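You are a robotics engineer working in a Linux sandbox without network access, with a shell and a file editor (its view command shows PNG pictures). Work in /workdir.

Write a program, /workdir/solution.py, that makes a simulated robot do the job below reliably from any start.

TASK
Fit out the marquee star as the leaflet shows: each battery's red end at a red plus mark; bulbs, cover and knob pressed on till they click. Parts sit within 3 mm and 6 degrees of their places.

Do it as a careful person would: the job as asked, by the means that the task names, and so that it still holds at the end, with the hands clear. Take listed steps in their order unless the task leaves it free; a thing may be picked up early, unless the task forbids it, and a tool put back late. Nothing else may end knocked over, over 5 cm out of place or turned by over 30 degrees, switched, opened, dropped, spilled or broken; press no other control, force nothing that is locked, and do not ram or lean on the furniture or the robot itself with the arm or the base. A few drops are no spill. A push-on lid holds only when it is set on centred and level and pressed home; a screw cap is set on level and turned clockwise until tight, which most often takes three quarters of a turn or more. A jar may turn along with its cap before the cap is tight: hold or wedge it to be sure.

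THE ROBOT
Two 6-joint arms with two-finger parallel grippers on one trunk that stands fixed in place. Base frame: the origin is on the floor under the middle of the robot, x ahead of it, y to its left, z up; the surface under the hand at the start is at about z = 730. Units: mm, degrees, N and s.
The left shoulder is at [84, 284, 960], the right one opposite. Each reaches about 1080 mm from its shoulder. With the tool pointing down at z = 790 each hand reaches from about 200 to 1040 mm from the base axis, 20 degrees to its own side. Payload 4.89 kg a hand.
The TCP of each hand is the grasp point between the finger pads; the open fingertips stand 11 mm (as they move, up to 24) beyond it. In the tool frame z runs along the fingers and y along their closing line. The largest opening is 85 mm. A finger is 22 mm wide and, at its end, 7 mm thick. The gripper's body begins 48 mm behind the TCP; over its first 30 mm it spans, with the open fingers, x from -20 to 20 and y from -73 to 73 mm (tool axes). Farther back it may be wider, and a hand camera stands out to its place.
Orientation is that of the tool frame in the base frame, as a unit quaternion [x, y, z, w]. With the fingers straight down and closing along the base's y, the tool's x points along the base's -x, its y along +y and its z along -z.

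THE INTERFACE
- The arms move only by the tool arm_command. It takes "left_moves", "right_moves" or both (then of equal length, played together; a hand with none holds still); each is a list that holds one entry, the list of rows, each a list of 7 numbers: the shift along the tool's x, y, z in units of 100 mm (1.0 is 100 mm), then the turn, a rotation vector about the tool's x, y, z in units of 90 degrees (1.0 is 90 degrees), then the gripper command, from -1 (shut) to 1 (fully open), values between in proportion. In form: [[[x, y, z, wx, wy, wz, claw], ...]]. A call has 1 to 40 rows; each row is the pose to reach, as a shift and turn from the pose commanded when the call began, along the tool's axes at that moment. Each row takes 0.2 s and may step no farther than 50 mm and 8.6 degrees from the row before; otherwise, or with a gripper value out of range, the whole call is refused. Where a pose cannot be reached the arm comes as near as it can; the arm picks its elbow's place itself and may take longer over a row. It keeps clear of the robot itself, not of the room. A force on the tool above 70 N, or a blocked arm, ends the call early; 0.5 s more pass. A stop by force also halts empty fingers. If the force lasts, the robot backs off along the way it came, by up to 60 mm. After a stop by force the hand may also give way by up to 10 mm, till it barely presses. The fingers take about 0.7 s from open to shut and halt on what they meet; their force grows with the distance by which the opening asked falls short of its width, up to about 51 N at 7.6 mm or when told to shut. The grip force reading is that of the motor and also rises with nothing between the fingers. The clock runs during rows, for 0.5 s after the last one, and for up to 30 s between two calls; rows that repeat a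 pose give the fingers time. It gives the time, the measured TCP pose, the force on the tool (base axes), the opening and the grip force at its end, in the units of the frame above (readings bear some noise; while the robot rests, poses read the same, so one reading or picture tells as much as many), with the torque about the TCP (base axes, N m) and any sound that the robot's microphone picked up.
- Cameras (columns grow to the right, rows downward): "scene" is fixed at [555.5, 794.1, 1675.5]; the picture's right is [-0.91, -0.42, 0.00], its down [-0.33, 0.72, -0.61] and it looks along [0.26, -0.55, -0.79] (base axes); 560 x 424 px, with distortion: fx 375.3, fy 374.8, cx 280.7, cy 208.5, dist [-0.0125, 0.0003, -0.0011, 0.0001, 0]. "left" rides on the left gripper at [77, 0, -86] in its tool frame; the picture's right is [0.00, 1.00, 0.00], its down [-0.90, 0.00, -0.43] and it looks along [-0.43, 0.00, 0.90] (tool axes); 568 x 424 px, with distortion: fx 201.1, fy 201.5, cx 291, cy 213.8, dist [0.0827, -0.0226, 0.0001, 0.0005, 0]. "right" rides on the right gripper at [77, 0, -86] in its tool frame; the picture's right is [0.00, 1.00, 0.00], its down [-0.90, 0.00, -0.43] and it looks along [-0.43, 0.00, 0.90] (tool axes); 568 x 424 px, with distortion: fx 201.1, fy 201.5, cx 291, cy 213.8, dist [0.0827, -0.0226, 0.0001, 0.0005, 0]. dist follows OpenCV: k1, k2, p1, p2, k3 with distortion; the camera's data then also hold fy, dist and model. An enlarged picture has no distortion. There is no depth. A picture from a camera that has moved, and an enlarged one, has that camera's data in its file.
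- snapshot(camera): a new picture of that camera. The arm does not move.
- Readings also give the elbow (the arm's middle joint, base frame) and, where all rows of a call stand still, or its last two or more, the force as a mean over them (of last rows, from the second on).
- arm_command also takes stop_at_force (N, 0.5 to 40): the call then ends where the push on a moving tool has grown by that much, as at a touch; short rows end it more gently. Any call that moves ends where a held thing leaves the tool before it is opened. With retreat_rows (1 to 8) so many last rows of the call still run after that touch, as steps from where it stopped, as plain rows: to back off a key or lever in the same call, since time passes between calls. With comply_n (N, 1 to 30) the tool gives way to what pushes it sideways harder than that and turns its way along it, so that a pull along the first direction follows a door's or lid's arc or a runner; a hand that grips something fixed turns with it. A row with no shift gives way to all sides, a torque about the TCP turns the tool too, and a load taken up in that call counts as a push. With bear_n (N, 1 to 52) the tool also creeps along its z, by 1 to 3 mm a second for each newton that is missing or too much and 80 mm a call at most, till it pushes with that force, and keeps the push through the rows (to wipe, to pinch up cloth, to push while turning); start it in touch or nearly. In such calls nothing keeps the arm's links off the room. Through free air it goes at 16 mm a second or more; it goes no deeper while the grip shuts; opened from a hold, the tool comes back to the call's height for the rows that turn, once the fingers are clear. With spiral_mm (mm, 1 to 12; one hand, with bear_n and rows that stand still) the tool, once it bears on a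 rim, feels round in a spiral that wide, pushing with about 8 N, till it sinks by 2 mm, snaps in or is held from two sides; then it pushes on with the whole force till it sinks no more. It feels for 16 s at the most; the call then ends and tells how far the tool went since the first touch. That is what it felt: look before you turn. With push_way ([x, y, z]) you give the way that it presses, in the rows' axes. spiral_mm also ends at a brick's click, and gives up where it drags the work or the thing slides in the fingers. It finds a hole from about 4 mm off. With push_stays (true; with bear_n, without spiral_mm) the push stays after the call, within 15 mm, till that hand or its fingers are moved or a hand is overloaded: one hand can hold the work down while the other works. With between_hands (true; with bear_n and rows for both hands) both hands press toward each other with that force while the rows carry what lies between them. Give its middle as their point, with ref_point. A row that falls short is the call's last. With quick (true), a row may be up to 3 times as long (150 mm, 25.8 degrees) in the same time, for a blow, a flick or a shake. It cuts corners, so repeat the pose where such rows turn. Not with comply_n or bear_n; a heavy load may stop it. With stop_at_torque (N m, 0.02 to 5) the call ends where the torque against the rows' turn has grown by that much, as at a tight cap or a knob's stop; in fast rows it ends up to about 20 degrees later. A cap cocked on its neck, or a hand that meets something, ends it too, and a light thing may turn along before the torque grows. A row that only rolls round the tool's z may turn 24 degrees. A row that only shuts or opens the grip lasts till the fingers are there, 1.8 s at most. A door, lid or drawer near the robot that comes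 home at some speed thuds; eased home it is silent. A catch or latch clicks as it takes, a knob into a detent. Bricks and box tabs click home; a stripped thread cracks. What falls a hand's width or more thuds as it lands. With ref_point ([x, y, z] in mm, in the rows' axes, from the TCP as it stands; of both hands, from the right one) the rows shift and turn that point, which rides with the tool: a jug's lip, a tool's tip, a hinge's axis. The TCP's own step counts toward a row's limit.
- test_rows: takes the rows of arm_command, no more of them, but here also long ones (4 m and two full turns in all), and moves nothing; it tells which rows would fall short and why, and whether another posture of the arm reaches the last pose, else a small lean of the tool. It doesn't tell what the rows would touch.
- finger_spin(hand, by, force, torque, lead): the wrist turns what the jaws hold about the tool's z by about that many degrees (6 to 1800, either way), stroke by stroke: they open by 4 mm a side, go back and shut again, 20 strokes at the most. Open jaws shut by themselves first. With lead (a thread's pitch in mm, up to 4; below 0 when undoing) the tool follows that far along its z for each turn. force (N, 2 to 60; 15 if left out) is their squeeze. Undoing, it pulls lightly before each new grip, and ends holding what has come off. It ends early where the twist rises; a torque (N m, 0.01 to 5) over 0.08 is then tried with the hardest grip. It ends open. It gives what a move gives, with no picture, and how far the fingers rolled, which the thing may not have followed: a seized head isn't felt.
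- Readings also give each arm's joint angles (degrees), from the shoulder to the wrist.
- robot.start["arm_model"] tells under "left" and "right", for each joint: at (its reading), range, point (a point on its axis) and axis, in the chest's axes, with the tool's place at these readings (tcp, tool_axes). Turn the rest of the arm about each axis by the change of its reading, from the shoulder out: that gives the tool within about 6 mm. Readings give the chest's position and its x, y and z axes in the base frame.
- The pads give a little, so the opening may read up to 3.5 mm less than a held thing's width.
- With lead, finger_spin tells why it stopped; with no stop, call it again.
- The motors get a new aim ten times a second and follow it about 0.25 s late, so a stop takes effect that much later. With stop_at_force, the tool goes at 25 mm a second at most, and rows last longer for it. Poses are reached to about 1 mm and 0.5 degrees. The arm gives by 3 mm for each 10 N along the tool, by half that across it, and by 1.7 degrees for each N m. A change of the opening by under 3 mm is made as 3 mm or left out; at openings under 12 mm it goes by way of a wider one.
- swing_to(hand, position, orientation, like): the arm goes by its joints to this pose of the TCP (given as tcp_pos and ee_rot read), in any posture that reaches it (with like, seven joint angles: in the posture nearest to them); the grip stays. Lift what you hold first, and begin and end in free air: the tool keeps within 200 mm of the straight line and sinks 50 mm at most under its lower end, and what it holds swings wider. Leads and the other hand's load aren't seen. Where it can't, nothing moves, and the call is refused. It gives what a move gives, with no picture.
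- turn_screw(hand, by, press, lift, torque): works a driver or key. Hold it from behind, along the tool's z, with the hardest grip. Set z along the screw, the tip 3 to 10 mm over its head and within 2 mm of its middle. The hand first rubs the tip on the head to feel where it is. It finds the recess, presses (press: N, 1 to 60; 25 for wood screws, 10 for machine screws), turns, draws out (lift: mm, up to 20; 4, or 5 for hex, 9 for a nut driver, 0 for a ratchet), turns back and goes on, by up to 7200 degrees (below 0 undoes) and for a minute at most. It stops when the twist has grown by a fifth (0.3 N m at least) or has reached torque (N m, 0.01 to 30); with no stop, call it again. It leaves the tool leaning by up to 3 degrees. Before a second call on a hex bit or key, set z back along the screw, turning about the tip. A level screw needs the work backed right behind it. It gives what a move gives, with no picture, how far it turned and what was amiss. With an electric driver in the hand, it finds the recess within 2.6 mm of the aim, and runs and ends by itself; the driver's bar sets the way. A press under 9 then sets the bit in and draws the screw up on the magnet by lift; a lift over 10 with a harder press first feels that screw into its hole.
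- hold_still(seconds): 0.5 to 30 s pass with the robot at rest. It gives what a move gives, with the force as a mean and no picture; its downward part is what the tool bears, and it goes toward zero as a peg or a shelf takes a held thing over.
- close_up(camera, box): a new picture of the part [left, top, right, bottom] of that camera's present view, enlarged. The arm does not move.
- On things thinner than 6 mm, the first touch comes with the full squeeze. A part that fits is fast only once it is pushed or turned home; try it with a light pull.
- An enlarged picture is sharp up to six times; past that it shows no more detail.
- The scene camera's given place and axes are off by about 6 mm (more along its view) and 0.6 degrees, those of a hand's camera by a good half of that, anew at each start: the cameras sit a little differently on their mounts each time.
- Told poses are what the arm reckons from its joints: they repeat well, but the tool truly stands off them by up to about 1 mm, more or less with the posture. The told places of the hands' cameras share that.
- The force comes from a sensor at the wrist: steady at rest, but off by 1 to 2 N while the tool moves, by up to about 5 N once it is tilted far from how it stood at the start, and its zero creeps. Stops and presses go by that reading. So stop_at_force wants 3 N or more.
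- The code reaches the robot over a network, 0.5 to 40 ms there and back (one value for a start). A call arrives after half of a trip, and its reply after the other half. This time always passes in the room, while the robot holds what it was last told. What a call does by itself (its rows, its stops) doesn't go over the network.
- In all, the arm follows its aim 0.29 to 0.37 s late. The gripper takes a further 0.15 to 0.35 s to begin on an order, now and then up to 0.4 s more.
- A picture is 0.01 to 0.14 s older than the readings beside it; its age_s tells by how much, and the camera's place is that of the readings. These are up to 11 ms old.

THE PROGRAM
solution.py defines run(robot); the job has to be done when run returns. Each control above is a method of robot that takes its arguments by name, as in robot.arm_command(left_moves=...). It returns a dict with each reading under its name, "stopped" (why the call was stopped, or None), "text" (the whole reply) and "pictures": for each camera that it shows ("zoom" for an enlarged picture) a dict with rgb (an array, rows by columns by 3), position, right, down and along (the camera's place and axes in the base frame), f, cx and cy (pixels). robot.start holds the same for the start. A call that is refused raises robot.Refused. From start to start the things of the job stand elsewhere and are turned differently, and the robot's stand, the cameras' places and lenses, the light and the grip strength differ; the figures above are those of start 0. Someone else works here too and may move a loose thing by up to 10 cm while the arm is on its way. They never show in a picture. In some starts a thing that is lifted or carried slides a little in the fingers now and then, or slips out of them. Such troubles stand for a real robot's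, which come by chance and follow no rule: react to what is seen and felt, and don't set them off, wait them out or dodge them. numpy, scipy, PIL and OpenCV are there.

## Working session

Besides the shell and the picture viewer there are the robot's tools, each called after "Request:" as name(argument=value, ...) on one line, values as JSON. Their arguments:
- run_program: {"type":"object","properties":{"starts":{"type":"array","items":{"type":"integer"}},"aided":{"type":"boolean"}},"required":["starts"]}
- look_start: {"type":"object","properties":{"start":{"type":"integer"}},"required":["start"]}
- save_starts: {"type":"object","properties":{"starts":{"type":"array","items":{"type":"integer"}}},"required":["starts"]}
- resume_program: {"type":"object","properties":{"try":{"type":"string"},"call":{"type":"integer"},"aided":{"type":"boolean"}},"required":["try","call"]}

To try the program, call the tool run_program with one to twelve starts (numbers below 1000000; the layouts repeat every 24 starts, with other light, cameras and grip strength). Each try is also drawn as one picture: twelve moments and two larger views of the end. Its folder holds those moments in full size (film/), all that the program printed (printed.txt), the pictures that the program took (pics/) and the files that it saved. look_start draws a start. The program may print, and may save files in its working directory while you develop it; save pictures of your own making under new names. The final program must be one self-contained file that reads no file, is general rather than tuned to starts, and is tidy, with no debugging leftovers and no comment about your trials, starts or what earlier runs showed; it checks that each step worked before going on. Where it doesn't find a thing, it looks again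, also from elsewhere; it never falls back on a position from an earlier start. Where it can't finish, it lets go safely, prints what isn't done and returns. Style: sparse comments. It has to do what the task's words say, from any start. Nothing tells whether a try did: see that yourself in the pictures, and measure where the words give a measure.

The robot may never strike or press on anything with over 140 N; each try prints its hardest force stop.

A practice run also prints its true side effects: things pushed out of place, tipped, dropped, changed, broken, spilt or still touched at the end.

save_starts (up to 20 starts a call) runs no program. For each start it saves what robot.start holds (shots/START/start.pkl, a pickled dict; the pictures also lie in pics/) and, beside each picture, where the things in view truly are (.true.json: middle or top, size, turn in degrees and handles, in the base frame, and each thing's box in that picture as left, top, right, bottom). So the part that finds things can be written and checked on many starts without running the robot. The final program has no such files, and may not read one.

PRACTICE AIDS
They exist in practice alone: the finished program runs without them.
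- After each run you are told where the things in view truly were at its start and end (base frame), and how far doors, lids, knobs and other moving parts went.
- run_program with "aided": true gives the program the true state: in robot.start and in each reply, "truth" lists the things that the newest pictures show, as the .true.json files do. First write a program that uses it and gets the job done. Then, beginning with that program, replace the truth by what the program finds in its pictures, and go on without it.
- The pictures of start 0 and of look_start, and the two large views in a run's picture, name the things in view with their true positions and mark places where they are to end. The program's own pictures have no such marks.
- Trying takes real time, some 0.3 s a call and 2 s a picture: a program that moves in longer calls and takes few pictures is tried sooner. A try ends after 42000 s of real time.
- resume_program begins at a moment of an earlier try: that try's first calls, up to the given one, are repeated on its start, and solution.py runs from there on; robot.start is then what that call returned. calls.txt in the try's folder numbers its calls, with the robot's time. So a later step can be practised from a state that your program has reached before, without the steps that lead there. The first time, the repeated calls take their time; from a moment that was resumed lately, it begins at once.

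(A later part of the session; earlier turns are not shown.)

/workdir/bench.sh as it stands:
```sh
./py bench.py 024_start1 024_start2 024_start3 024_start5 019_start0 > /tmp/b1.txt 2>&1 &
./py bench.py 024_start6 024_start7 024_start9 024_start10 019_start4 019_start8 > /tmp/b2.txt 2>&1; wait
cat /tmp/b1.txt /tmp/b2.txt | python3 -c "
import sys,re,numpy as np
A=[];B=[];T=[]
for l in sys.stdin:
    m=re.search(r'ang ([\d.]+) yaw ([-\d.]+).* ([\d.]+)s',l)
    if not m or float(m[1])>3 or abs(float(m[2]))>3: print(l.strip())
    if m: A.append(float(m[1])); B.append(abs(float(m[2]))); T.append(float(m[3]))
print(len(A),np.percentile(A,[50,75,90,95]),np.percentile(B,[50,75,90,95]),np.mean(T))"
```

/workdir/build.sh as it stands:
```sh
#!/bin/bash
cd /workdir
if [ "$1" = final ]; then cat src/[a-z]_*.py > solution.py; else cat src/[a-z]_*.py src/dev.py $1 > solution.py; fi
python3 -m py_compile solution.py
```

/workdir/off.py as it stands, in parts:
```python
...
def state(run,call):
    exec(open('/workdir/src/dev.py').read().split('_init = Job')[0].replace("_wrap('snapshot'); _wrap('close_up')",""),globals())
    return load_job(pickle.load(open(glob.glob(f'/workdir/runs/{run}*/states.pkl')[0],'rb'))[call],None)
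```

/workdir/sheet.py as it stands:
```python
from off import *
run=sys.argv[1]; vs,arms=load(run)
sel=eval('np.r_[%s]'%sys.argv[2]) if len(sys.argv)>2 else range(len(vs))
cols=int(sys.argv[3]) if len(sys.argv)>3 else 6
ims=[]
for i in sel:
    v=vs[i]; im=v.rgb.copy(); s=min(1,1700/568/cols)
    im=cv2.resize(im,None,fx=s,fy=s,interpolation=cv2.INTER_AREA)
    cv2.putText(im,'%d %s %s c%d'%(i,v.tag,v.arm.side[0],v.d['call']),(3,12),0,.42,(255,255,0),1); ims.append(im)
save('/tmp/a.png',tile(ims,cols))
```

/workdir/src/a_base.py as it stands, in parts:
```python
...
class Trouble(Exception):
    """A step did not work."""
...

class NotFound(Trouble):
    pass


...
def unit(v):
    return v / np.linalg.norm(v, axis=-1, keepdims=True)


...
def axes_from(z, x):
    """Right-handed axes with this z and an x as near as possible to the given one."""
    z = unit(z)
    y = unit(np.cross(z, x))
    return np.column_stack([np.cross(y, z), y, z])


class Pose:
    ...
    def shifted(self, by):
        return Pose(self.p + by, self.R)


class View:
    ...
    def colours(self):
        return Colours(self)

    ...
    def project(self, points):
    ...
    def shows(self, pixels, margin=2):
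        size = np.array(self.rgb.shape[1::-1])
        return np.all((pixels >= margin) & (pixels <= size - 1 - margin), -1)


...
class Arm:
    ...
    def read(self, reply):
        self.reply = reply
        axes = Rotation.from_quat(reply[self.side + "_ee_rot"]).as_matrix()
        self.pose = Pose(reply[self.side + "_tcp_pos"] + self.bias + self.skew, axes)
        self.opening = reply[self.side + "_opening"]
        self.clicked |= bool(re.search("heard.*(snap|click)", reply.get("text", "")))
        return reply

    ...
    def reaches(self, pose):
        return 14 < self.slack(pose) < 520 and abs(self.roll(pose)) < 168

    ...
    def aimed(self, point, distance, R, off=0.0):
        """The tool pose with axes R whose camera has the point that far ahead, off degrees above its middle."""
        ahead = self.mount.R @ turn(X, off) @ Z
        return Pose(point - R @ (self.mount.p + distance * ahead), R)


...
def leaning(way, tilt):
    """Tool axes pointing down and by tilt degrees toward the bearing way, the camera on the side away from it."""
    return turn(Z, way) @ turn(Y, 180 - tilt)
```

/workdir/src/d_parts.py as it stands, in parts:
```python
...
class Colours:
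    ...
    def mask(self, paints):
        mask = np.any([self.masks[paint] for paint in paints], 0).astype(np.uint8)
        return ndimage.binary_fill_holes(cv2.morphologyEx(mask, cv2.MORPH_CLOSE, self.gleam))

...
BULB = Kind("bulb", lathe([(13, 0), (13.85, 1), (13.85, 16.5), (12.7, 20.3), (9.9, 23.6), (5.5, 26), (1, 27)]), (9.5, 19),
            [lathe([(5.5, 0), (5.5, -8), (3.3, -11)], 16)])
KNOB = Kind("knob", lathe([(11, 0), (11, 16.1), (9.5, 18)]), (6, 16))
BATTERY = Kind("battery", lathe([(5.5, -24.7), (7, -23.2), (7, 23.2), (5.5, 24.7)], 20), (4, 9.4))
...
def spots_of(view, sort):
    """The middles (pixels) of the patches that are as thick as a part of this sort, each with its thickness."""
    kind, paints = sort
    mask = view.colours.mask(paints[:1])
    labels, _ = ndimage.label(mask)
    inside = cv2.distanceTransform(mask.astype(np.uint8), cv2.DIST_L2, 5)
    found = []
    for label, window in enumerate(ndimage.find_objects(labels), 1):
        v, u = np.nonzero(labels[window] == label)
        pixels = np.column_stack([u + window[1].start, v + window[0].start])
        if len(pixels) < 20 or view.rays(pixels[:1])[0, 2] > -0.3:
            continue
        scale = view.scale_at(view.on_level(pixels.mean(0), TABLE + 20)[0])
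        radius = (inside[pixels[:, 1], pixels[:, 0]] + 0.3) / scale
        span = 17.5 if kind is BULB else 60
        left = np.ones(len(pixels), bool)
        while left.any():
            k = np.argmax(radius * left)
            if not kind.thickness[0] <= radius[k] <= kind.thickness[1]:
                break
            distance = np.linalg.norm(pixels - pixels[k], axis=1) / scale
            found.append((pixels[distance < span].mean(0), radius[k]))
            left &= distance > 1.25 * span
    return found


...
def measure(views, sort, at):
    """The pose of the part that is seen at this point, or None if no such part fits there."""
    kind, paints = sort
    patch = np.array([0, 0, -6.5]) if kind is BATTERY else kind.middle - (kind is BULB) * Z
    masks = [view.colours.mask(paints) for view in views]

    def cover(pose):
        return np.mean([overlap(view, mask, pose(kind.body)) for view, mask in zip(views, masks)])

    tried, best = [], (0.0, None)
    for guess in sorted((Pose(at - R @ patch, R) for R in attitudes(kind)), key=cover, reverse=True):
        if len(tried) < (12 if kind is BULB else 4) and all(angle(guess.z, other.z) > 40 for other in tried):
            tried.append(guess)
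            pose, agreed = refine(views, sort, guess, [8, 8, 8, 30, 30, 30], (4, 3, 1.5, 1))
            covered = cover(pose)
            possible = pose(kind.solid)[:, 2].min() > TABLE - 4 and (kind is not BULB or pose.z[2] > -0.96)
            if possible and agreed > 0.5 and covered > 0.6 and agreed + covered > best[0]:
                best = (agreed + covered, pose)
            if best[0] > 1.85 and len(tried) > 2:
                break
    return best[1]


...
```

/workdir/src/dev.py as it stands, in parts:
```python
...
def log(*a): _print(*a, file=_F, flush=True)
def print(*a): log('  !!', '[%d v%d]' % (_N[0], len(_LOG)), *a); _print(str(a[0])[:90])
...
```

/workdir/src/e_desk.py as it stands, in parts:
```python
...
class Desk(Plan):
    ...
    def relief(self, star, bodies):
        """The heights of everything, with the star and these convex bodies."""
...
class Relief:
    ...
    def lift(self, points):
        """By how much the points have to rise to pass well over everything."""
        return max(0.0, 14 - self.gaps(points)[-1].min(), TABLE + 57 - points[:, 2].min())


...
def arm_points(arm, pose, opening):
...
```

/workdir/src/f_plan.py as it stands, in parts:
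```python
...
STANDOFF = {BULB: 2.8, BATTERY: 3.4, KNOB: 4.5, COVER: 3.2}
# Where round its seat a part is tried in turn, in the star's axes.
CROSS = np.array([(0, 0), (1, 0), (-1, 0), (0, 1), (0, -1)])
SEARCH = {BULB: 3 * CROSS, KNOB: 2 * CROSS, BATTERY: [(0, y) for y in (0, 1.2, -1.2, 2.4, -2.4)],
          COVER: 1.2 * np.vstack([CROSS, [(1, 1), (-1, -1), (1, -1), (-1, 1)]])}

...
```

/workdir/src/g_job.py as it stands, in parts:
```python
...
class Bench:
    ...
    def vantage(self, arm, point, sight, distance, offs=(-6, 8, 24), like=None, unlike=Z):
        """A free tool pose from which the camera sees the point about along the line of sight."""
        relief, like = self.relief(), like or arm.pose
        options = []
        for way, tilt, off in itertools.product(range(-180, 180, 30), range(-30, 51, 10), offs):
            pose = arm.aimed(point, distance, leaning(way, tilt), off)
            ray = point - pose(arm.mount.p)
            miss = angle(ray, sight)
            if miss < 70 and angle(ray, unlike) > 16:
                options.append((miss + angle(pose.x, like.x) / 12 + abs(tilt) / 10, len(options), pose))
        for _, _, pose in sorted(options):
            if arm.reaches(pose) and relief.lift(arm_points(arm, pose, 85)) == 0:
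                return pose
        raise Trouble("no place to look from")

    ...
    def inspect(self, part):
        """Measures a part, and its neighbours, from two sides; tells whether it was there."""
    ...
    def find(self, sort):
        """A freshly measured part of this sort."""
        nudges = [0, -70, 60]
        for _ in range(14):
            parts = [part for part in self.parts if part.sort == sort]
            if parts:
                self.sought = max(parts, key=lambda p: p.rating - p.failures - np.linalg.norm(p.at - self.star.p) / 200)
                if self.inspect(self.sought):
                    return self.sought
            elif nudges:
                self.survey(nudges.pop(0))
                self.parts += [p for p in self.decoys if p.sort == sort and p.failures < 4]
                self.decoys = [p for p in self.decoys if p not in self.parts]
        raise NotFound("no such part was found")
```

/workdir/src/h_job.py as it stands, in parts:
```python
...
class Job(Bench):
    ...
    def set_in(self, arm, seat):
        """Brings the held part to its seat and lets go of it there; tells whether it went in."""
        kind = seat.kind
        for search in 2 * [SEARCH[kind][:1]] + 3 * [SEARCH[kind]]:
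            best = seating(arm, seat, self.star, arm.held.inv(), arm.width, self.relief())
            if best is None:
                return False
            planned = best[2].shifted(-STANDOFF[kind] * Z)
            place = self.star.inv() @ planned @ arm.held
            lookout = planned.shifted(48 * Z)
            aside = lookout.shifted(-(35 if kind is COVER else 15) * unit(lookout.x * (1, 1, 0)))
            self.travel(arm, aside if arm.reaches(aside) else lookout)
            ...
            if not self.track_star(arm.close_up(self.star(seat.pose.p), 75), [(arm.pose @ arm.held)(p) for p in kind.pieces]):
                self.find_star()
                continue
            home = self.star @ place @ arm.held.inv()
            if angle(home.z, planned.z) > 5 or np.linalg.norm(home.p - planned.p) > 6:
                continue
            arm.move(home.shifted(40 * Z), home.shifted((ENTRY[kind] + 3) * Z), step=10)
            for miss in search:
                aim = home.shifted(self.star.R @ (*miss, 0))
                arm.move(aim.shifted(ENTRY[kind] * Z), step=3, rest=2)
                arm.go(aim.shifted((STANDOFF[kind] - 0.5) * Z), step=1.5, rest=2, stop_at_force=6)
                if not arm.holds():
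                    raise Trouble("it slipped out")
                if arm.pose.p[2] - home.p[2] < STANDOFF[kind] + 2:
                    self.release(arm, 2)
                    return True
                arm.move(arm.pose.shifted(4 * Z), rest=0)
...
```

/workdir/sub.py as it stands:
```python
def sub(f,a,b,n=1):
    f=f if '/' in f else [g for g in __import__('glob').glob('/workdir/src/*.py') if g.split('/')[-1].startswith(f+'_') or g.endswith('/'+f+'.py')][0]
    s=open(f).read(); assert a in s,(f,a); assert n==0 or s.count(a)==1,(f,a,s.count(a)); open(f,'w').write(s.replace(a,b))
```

```bash
cd /workdir && ./py sheet.py 024_start10 '14:17,120:123' 3; cat > /tmp/k.py <<'E'
from off import *
job=state('024_start10',523)
arm=job.arms[1]; relief=job.relief(); point=np.array([1026.,-261,751])
print([(p.paints,p.at.round(),p.pose is not None) for p in job.parts], [(p.paints,p.at.round()) for p in job.decoys])
xy=job.desk.xy; T=job.desk.top; print(xy[T].min(0),xy[T].max(0))
for dist in (185,220,260):
  ok=[]
  for way, tilt, off in itertools.product(range(-180, 180, 30), range(-30, 61, 10), (-6,8,24)):
    pose = arm.aimed(point, dist, leaning(way, tilt), off)
    ray = unit(point - pose(arm.mount.p))
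    if arm.reaches(pose): ok.append((way,tilt,off,round(relief.lift(arm_points(arm,pose,85))),ray.round(2)))
  print(dist,len(ok),[o for o in ok if o[3]==0][:30])
E
./py /tmp/k.py
```

```text
[(('blue',), array([ 776., -244.,  751.]), False), (('orange',), array([1158., -131.,  751.]), False), (('purple',), array([1026., -261.,  751.]), False), (('purple',), array([1231.,  146.,  751.]), False), (('green',), array([997., 470., 751.]), False), (('blue', 'red'), array([ 776., -240.,  751.]), False), (('pink',), array([764., 426., 751.]), False), (('teal',), array([763., 319., 751.]), False), (('blue', 'red'), array([ 775., -141.,  750.]), True)] []
[ 688. -418.] [1388.  776.]
185 74 [(-150, -30, -6, 0, array([-0.02, -0.01, -1.  ])), (-150, -30, 8, 0, array([ 0.19,  0.11, -0.98])), (-150, -20, -6, 0, array([-0.17, -0.1 , -0.98])), (-150, -20, 8, 0, array([ 0.04,  0.02, -1.  ])), (-150, -20, 24, 0, array([ 0.28,  0.16, -0.95])), (-150, -10, 8, 0, array([-0.11, -0.07, -0.99])), (-150, -10, 24, 0, array([ 0.13,  0.07, -0.99])), (-120, -30, -6, 0, array([-0.01, -0.02, -1.  ])), (-120, -30, 8, 0, array([ 0.11,  0.19, -0.98])), (-120, -20, 8, 0, array([ 0.02,  0.04, -1.  ])), (-120, -10, 24, 0, array([ 0.08,  0.13, -0.99])), (-30, 20, -6, 0, array([ 0.68, -0.39, -0.62])), (-30, 30, -6, 0, array([ 0.76, -0.44, -0.48])), (-30, 30, 8, 0, array([ 0.64, -0.37, -0.68])), (-30, 30, 24, 0, array([ 0.45, -0.26, -0.85])), (-30, 40, 8, 0, array([ 0.73, -0.42, -0.54])), (-30, 40, 24, 0, array([ 0.57, -0.33, -0.75])), (-30, 50, 8, 0, array([ 0.8 , -0.46, -0.38])), (-30, 50, 24, 0, array([ 0.68, -0.39, -0.62])), (-30, 60, 24, 0, array([ 0.76, -0.44, -0.48])), (0, 10, -6, 0, array([ 0.66,  0.  , -0.75])), (0, 20, -6, 0, array([ 0.78,  0.  , -0.62])), (0, 20, 8, 0, array([ 0.61,  0.  , -0.79])),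 (0, 30, -6, 0, array([ 0.88,  0.  , -0.48])), (0, 30, 8, 0, array([ 0.74,  0.  , -0.68])), (0, 30, 24, 0, array([ 0.52,  0.  , -0.85])), (0, 40, 8, 0, array([ 0.84,  0.  , -0.54])), (0, 40, 24, 0, array([ 0.66,  0.  , -0.75])), (0, 50, 8, 0, array([ 0.92,  0.  , -0.38])), (0, 50, 24, 0, array([ 0.78,  0.  , -0.62]))]
220 75 [(-150, -30, -6, 0, array([-0.02, -0.01, -1.  ])), (-150, -30, 8, 0, array([ 0.19,  0.11, -0.98])), (-150, -30, 24, 0, array([ 0.41,  0.24, -0.88])), (-150, -20, -6, 0, array([-0.17, -0.1 , -0.98])), (-150, -20, 8, 0, array([ 0.04,  0.02, -1.  ])), (-150, -20, 24, 0, array([ 0.28,  0.16, -0.95])), (-150, -10, 24, 0, array([ 0.13,  0.07, -0.99])), (-120, -30, -6, 0, array([-0.01, -0.02, -1.  ])), (-120, -30, 8, 0, array([ 0.11,  0.19, -0.98])), (-120, -20, 8, 0, array([ 0.02,  0.04, -1.  ])), (-120, -20, 24, 0, array([ 0.16,  0.28, -0.95])), (-120, -10, 24, 0, array([ 0.08,  0.13, -0.99])), (-30, 20, -6, 0, array([ 0.68, -0.39, -0.62])), (-30, 20, 8, 0, array([ 0.53, -0.3 , -0.79])), (-30, 30, -6, 0, array([ 0.76, -0.44, -0.48])), (-30, 30, 8, 0, array([ 0.64, -0.37, -0.68])), (-30, 30, 24, 0, array([ 0.45, -0.26, -0.85])), (-30, 40, -6, 0, array([ 0.82, -0.47, -0.32])), (-30, 40, 8, 0, array([ 0.73, -0.42, -0.54])), (-30, 40, 24, 0, array([ 0.57, -0.33, -0.75])), (-30, 50, 8, 0, array([ 0.8 , -0.46, -0.38])), (-30, 50, 24, 0, array([ 0.68, -0.39, -0.62])), (-30, 60, 24, 0, array([ 0.76, -0.44, -0.48])), (0, 10, -6, 0, array([ 0.66,  0.  , -0.75])), (0, 20, -6, 0, array([ 0.78,  0.  , -0.62])), (0, 20, 8, 0, array([ 0.61,  0.  , -0.79])), (0, 30, -6, 0, array([ 0.88,  0.  , -0.48])), (0, 30, 8, 0, array([ 0.74,  0.  , -0.68])), (0, 30, 24, 0, array([ 0.52,  0.  , -0.85])), (0, 40, -6, 0, array([ 0.95,  0.  , -0.32]))]
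260 74 [(-150, -30, -6, 0, array([-0.02, -0.01, -1.  ])), (-150, -30, 8, 0, array([ 0.19,  0.11, -0.98])), (-150, -30, 24, 0, array([ 0.41,  0.24, -0.88])), (-150, -20, 8, 0, array([ 0.04,  0.02, -1.  ])), (-150, -20, 24, 0, array([ 0.28,  0.16, -0.95])), (-150, -10, 24, 0, array([ 0.13,  0.07, -0.99])), (-120, -30, -6, 0, array([-0.01, -0.02, -1.  ])), (-120, -30, 8, 0, array([ 0.11,  0.19, -0.98])), (-120, -30, 24, 0, array([ 0.24,  0.41, -0.88])), (-120, -20, 24, 0, array([ 0.16,  0.28, -0.95])), (-30, 10, -6, 0, array([ 0.57, -0.33, -0.75])), (-30, 20, -6, 0, array([ 0.68, -0.39, -0.62])), (-30, 20, 8, 0, array([ 0.53, -0.3 , -0.79])), (-30, 30, -6, 0, array([ 0.76, -0.44, -0.48])), (-30, 30, 8, 0, array([ 0.64, -0.37, -0.68])), (-30, 30, 24, 0, array([ 0.45, -0.26, -0.85])), (-30, 40, -6, 0, array([ 0.82, -0.47, -0.32])), (-30, 40, 8, 0, array([ 0.73, -0.42, -0.54])), (-30, 40, 24, 0, array([ 0.57, -0.33, -0.75])), (-30, 50, 8, 0, array([ 0.8 , -0.46, -0.38])), (-30, 50, 24, 0, array([ 0.68, -0.39, -0.62])), (-30, 60, 8, 0, array([ 0.85, -0.49, -0.22])), (-30, 60, 24, 0, array([ 0.76, -0.44, -0.48])), (0, 10, -6, 0, array([ 0.66,  0.  , -0.75])), (0, 20, -6, 0, array([ 0.78,  0.  , -0.62])), (0, 20, 8, 0, array([ 0.61,  0.  , -0.79])), (0, 30, -6, 0, array([ 0.88,  0.  , -0.48])), (0, 30, 8, 0, array([ 0.74,  0.  , -0.68])), (0, 30, 24, 0, array([ 0.52,  0.  , -0.85])), (0, 40, -6, 0, array([ 0.95,  0.  , -0.32]))]
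```

View /tmp/a.png

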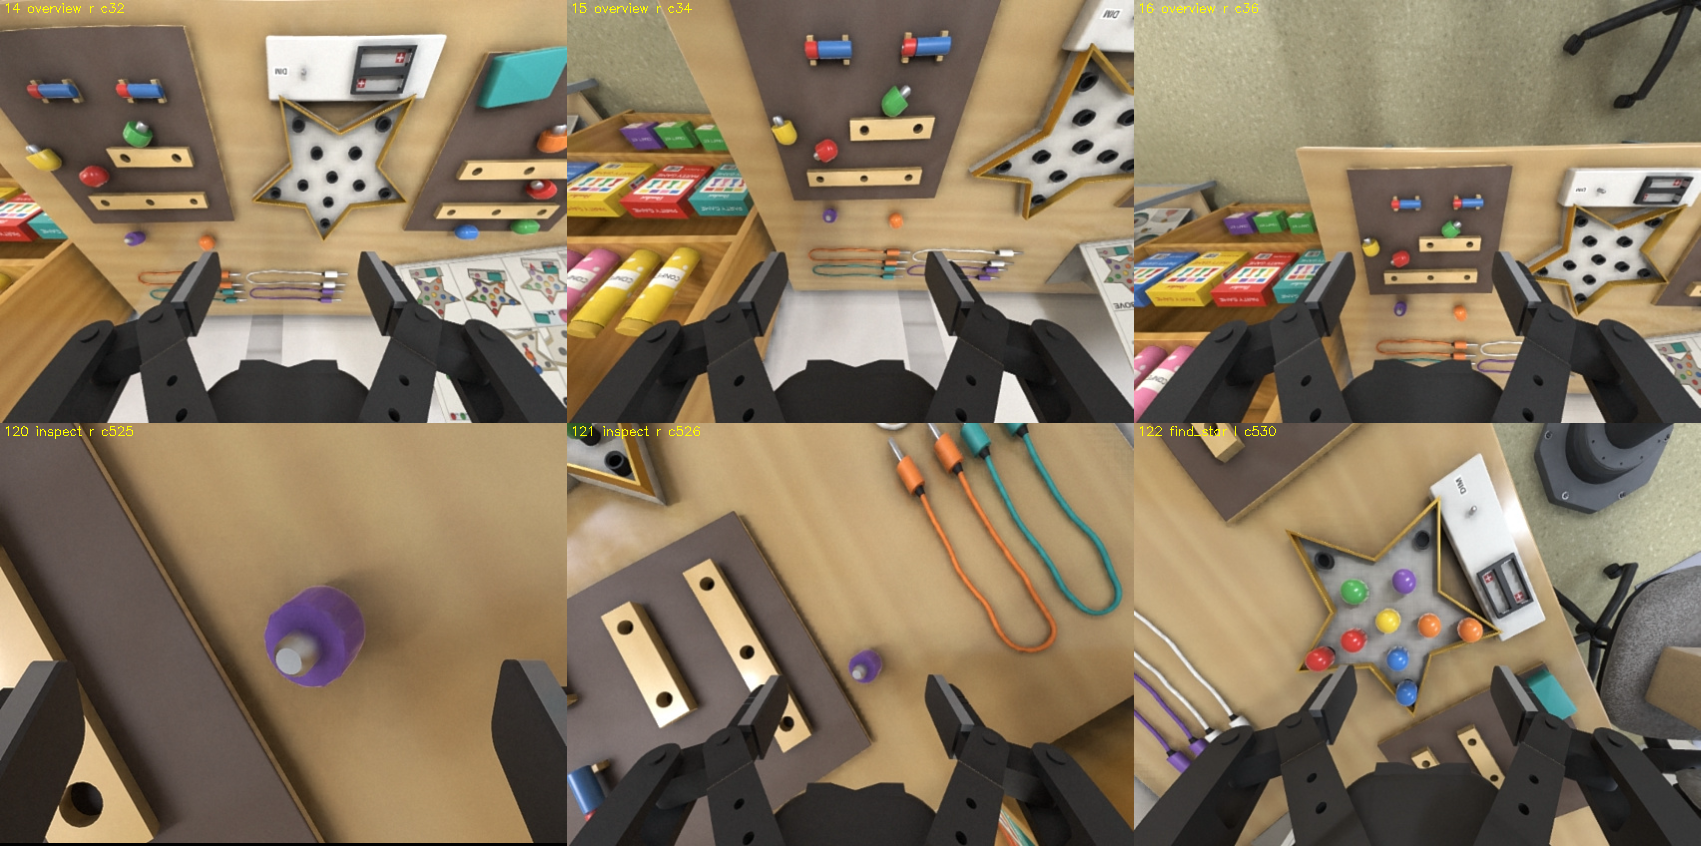

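```bash
cd /workdir && cat > /tmp/e.py <<'E'
from sub import sub
sub('a','''class NotFound(Trouble):''','''class OutOfSight(Trouble):
    pass


class NotFound(Trouble):''')
sub('g','''raise Trouble("no place to look from")''','''raise OutOfSight("no place to look from")''')
sub('g','''                if self.inspect(self.sought):
                    return self.sought
''','''                try:
                    if self.inspect(self.sought):
                        return self.sought
                except OutOfSight:
                    self.sought.failures += 1
                    self.parts.remove(self.sought)
                    self.decoys.append(self.sought)
''')
sub('d','''    mask = view.colours.mask(paints[:1])
    labels, _ = ndimage.label(mask)
    inside = cv2.distanceTransform(mask.astype(np.uint8), cv2.DIST_L2, 5)
''','''    mask = view.colours.mask(paints[:1]).astype(np.uint8)
    for contour in cv2.findContours(mask, cv2.RETR_EXTERNAL, cv2.CHAIN_APPROX_SIMPLE)[0]:
        hull = cv2.convexHull(contour)
        if cv2.contourArea(contour) > 0.72 * cv2.contourArea(hull):
            cv2.fillConvexPoly(mask, hull, 1)
    labels, _ = ndimage.label(mask)
    inside = cv2.distanceTransform(mask, cv2.DIST_L2, 5)
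''')
sub('d','''    tried, best = [], (0.0, None)
''','''    def stem_missing(view, pose):
        u, v = tip = view.project(pose(-9 * Z)).round().astype(int)
        return (view.pose.p - pose.p) @ pose.z < 0 and view.shows(tip) and view.colours.masks[paints[0]][v, u]

    tried, best = [], (0.0, None)
''')
sub('d''','''(kind is not BULB or pose.z[2] > -0.96)''','''not (kind is BULB and all(stem_missing(v, pose) for v in views))''')
sub('f','''# Where round its seat a part is tried in turn, in the star's axes.
CROSS = np.array([(0, 0), (1, 0), (-1, 0), (0, 1), (0, -1)])
SEARCH = {BULB: 3 * CROSS, KNOB: 2 * CROSS, BATTERY: [(0, y) for y in (0, 1.2, -1.2, 2.4, -2.4)],
''','''# Where round its seat a part is tried in turn: along the pads, and across them.
CROSS = np.array([(0, 0), (1, 0), (-1, 0), (0, 1), (0, -1)])
SEARCH = {BULB: np.vstack([3 * CROSS, [(5.5, 0), (-5.5, 0)]]), KNOB: 2 * CROSS, BATTERY: [(x, 0) for x in (0, 1.2, -1.2, 2.4, -2.4)],
''')
sub('h','''in 2 * [SEARCH[kind][:1]] + 3 * [SEARCH[kind]]:''','''in [SEARCH[kind][:1]] + 3 * [SEARCH[kind]]:''')
sub('h','''home.shifted(self.star.R @ (*miss, 0))''','''home.shifted(axes_from(Z, home.x) @ (*miss, 0))''')
E
PYTHONPATH=. python3 /tmp/e.py; ./build.sh; python3 - <<'E'
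import glob,re,numpy as np
for d in sorted(glob.glob('/workdir/runs/024*')+glob.glob('/workdir/runs/019*')):
    L=open(d+'/log.txt').read().split('\n'); out=[]; rest=None; name=''
    for l in L:
        if l.startswith('=='): name=l; rest=None
        if 'knob' in name: continue
        m=re.search(r'choose_rest v\d+ \[(.*?)\] \[(.*?)\]',l)
        if m: rest=np.array(m[1].split(),float)+18*np.array(m[2].split(),float)
        m=re.search(r'choose_pick v\d+ \[(.*?)\]',l)
        if m and rest is not None: out.append(int(np.linalg.norm(np.array(m[1].split(),float)[:2]-rest[:2]))); rest=None
    print(d[-11:],out)
E
bash bench.sh
```

```text
/019_start0 [5, 3, 6, 2, 6, 4, 4]
/019_start3 []
/019_start4 [3, 1, 5, 4, 5, 2, 4, 6, 4]
/019_start8 [5, 4, 3, 5, 5, 6, 4, 5]
/024_start1 [5, 4, 4, 5, 3, 0, 5, 5, 6]
024_start10 [5, 3, 4, 4, 4, 6, 6, 3, 3, 2]
/024_start2 [5, 5, 5, 3, 5, 5, 6]
/024_start3 [5, 4, 5, 3, 4, 2, 5, 4, 2, 4]
/024_start5 [6, 53, 6, 4, 4, 4, 4]
/024_start6 [6, 7, 4, 4, 6, 7, 4]
/024_start7 [3, 6, 4, 2, 4, 4, 7, 5, 5, 3]
/024_start9 [5, 3, 4, 5, 4, 5, 4, 4, 5, 3]
024_start2 82 blue [847.0, 414.0, 758.0] 0 ang 3.1 yaw 0.0 d [0.8 0.4 0.1] 0.2s
024_start5 80 red [785.0, 485.0, 758.0] 0 ang 5.4 yaw 0.0 d [0.9 0.9 0.1] 0.8s
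024_start5 80 green [803.0, 531.0, 753.0] 90 ang 3.1 yaw 0.6 d [ 0.4  0.5 -0.3] 0.2s
019_start0 56 green [785.0, -135.0, 758.0] 0 ang 4.6 yaw 0.0 d [ 1.   1.  -0.6] 0.2s
024_start6 54 green [760.0, -208.0, 758.0] 0 ang 5.1 yaw 0.0 d [0.3 1.6 0.2] 0.2s
024_start6 79 orange [866.0, -198.0, 753.0] 97 ang 9.9 yaw 0.0 d [-0.4  1.7 -0.1] 0.2s
024_start9 26 red [837.0, -226.0, 754.0] 99 ang 17.1 yaw 0.0 d [ 0.2  1.  -0.9] 0.9s
019_start4 81 orange [746.0, 424.0, 753.0] 90 ang 3.4 yaw -0.1 d [-1.2 -0.3 -0.2] 0.8s
019_start8 29 blue [885.0, 310.0, 758.0] 0 ang 6.0 yaw 0.0 d [ 0.  -0.1  1.7] 0.8s
019_start8 38 orange [885.0, 235.0, 758.0] 0 ang 178.7 yaw 0.0 d [0.8 0.2 2.4] 0.2s
112 [0.9   1.625 2.86  4.825] [0.4  0.9  1.39 1.6 ] 0.24821428571428575
```

```bash
cd /workdir && sed -i 's/all(stem_missing(v, pose)/any(stem_missing(v, pose)/' src/d_parts.py && ./build.sh && bash bench.sh; echo "024_start10 523" > resume.txt
```

```text
024_start2 82 blue [847.0, 414.0, 758.0] 0 ang 3.1 yaw 0.0 d [0.8 0.4 0.1] 0.2s
024_start5 80 red [785.0, 485.0, 758.0] 0 ang 5.4 yaw 0.0 d [0.9 0.9 0.1] 0.8s
024_start5 80 green [803.0, 531.0, 753.0] 90 ang 3.1 yaw 0.6 d [ 0.4  0.5 -0.3] 0.2s
019_start0 56 green [785.0, -135.0, 758.0] 0 ang 4.6 yaw 0.0 d [ 1.   1.  -0.6] 0.3s
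024_start6 54 green [760.0, -208.0, 758.0] 0 ang 5.1 yaw 0.0 d [0.3 1.6 0.2] 0.2s
024_start6 79 orange [866.0, -198.0, 753.0] 97 ang 9.9 yaw 0.0 d [-0.4  1.7 -0.1] 0.2s
024_start9 26 red [837.0, -226.0, 754.0] 99 ang 17.1 yaw 0.0 d [ 0.2  1.  -0.9] 0.9s
019_start4 81 orange [746.0, 424.0, 753.0] 90 ang 3.4 yaw -0.1 d [-1.2 -0.3 -0.2] 0.9s
019_start8 29 blue [885.0, 310.0, 758.0] 0 ang 6.0 yaw 0.0 d [ 0.  -0.1  1.7] 0.9s
112 [0.9  1.6  2.49 3.94] [0.4  0.9  1.39 1.6 ] 0.2580357142857143
```

Request:
resume_program(try="024_start10", call=523)

```text
start 10: the program ran to its end; ended at 1520 s after 269 calls; force stops 0; side effects: none; picture: runs/031_start10/film.png
truly, at the start (base frame, mm): marquee star middle [880.0, 114.0, 747.0], turned -91.0 degrees; star battery middle [774.0, -141.0, 750.0], turned -89.0 degrees; star battery middle [776.0, -246.0, 750.0], turned -89.0 degrees; marquee bulb middle [861.0, -316.0, 753.0], turned 106.0 degrees; marquee bulb middle [915.0, 444.0, 753.0], turned 147.0 degrees; marquee bulb middle [824.0, -165.0, 753.0], turned 45.0 degrees; marquee bulb middle [915.0, 517.0, 753.0], turned -57.0 degrees; marquee bulb middle [1051.0, -133.0, 744.0], turned -73.0 degrees; marquee bulb middle [812.0, 482.0, 753.0], turned 117.0 degrees; marquee bulb middle [891.0, -263.0, 753.0], turned -149.0 degrees; marquee bulb middle [995.0, 475.0, 753.0], turned 6.0 degrees; marquee bulb middle [1030.0, -269.0, 748.0], turned 97.0 degrees; marquee bulb middle [835.0, 406.0, 753.0], turned 109.0 degrees; marquee bulb middle [1010.0, 382.0, 753.0], turned -2.0 degrees; battery cover middle [765.0, 319.0, 748.0], turned -82.0 degrees; dimmer knob middle [764.0, 427.0, 748.0], turned -6.0 degrees
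truly, at the end (base frame, mm): marquee star middle [879.0, 114.0, 747.0], turned -91.0 degrees; star battery middle [774.0, -141.0, 750.0], turned -89.0 degrees; star battery middle [776.0, -246.0, 750.0], turned -89.0 degrees; marquee bulb middle [891.0, 114.0, 761.0], turned 90.0 degrees; marquee bulb middle [991.0, 113.0, 761.0], turned 90.0 degrees; marquee bulb middle [906.0, 66.0, 761.0], turned 112.0 degrees; marquee bulb middle [850.0, 85.0, 761.0], turned 116.0 degrees; marquee bulb middle [811.0, 174.0, 761.0], turned 76.0 degrees; marquee bulb middle [923.0, 209.0, 761.0], turned 55.0 degrees; marquee bulb middle [941.0, 113.0, 761.0], turned 102.0 degrees; marquee bulb middle [921.0, 19.0, 761.0], turned 87.0 degrees; marquee bulb middle [1055.0, -211.0, 748.0], turned 97.0 degrees; marquee bulb middle [851.0, 144.0, 761.0], turned 102.0 degrees; marquee bulb middle [907.0, 161.0, 761.0], turned 139.0 degrees; battery cover middle [765.0, 319.0, 748.0], turned -82.0 degrees; dimmer knob middle [764.0, 427.0, 748.0], turned -6.0 degrees
outer purple bulb: it is not where it was
outer purple bulb: no such part was found
outer purple bulb: no such part was found
not done: outer purple bulb, far battery, near battery, knob, cover
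real 477 cpu 37 views 85
```

```bash
cd /workdir && cut -c1-200 runs/031_start10/log.txt | head -50; ./py sheet.py 031_start10 '0:20' 5
```

```text
== outer purple bulb [call 523, view 0]
  choose_pick v2 [1030. -270.  750.] [-0.47 -0.02  0.88] ('right', False, array([ 0.47,  0.02, -0.88]), np.float64(-3.8), np.float64(17.0))
    [531] pick [ 0.1  0.2 -0.2] F[-1.9 -0.3  0.8] 
  pick v3 [ 1.1  0.3 -0. ] 94.8 28.1
  choose_rest v3 [1048. -212.  768.] [ 0.47  0.02 -0.88] inf
    [535] lay_down [-0.1  0.9 23.5] F[-2.  -0.5  0.6] 
  check_hold v4 [-0.5  0.   0.1 -0.  -0.7 -0. ] 97.6 28.1
    [537] lay_down [-0.2 -0.4  6. ] F[-2.1 -0.9  0.8] 
    [538] lay_down [-0.2 -0.6 -3.6] F[-1.1  0.1  1.7] 
  inspect v6 FAILED ('purple',) [1056. -212.  749.]
  inspect v14 FAILED ('purple',) [1056. -212.  749.]
  choose_pick v22 [1053. -212.  749.] [-0.96 -0.24 -0.14] ('right', False, array([ 0.66,  0.16, -0.73]), np.float64(-1.6), np.float64(17.0))
    [587] pick [ 0.9  0.1 34.3] F[-2.1 -0.6  1.2] 
  pick v23 [-1.  -0.6 -0.1] 41.8 36.4
  !! [588 v23] outer purple bulb: it is not where it was
  sight_star v24 True [ 1.7 -0.2 -0.3  0.1] 81.6 [891.71 113.79 729.75] -0.4405899687822394
  choose_pick v26 [1054. -212.  750.] [-0.45 -0.05  0.89] ('right', False, array([ 0.45,  0.05, -0.89]), np.float64(-0.8), np.float64(17.0))
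    [601] pick [-0.3  0.4 -0.2] F[-1.2 -0.2  0.5] 
  pick v27 [1.4 0.1 0.1] 88.3 28.1
  choose_rest v27 [1048. -212.  768.] [ 0.46  0.05 -0.89] inf
    [605] lay_down [-0.1  0.1 23.7] F[-1.2 -0.4  0.2] 
  check_hold v28 [-0.9  0.   0.1 -0.  -1.2 -0. ] 95.7 28.1
    [607] lay_down [-0.1 -0.2  6.1] F[-1.6 -0.6  0.7] 
    [608] lay_down [-0.  -0.2 -3.3] F[-1.3 -0.4  1.7] 
  choose_pick v30 [1054. -211.  749.] [-0.47 -0.02  0.88] ('right', False, array([ 0.47,  0.02, -0.88]), np.float64(1.2), np.float64(17.0))
    [617] pick [-0.7 -0.1 33.6] F[-1.6 -0.6  0.6] 
    [620] pick [ 0.1 -0.2 -0.8] F[-2.1 -0.2  0.5] 
  pick v31 [ 1.7 -0.1  0.1] 93.5 28.1
  choose_rest v31 [1048. -212.  767.] [ 0.47  0.03 -0.88] inf
    [624] lay_down [-0.2 -0.1 23.2] F[-1.9 -0.4  0.4] 
  check_hold v32 [-0.2  0.   0.4 -0.  -0.7 -0. ] 100.0 28.1
    [626] lay_down [-0.4 -0.1  6.6] F[-1.7 -0.4  0.5] 
    [627] lay_down [ 0.3  0.1 -3. ] F[-1.2 -0.3  0.8] 
  choose_pick v34 [1058. -211.  742.] [ 0.47  0.05 -0.88] None
    [638] touch [-0.2  0.4 -5.6] F[-2.8 -0.9  2.1] 
  drag v34 [-0.97 -0.26  0.  ]
  inspect v36 FAILED ('purple',) [1041. -216.  742.]
  !! [688 v54] outer purple bulb: no such part was found
  sight_star v55 True [ 1.5 -0.3 -0.4  0.2] 79.7 [891.47 113.65 729.65] -0.27646706509588403
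== outer green bulb [call 691, view 55]
  choose_pick v57 [996. 469. 752.] [ 0.11 -0.99 -0.02] None
    [698] touch [ 0.6 -0.3 22.1] F[ 1.5 -0.3  0.4] 
    [700] touch [0.1 0.  0.9] F[1.1 0.4 1. ] 
    [701] bear 4 h 0.0 F[ 1.  -0.4  0.4] 
  drag v57 [1. 0. 0.]
  choose_pick v59 [1009.  470.  752.] [ 0.08 -1.   -0.  ] ('left', False, array([ 0.21,  0.02, -0.98]), np.float64(7.9), np.float64(-2.0))
    [712] pick [ 0.6 -0.1  0.9] F[ 0.5 -0.6  0.2] 
  pick v60 [ 0.3 -0.1  0. ] 100.0 27.2
  choose_rest v60 [905. 608. 766.] [-0. -0. -1.] -9.0
    [716] lay_down [ 0.4 -0.2 24.1] F[ 0.4 -0.6  0.2] 
```

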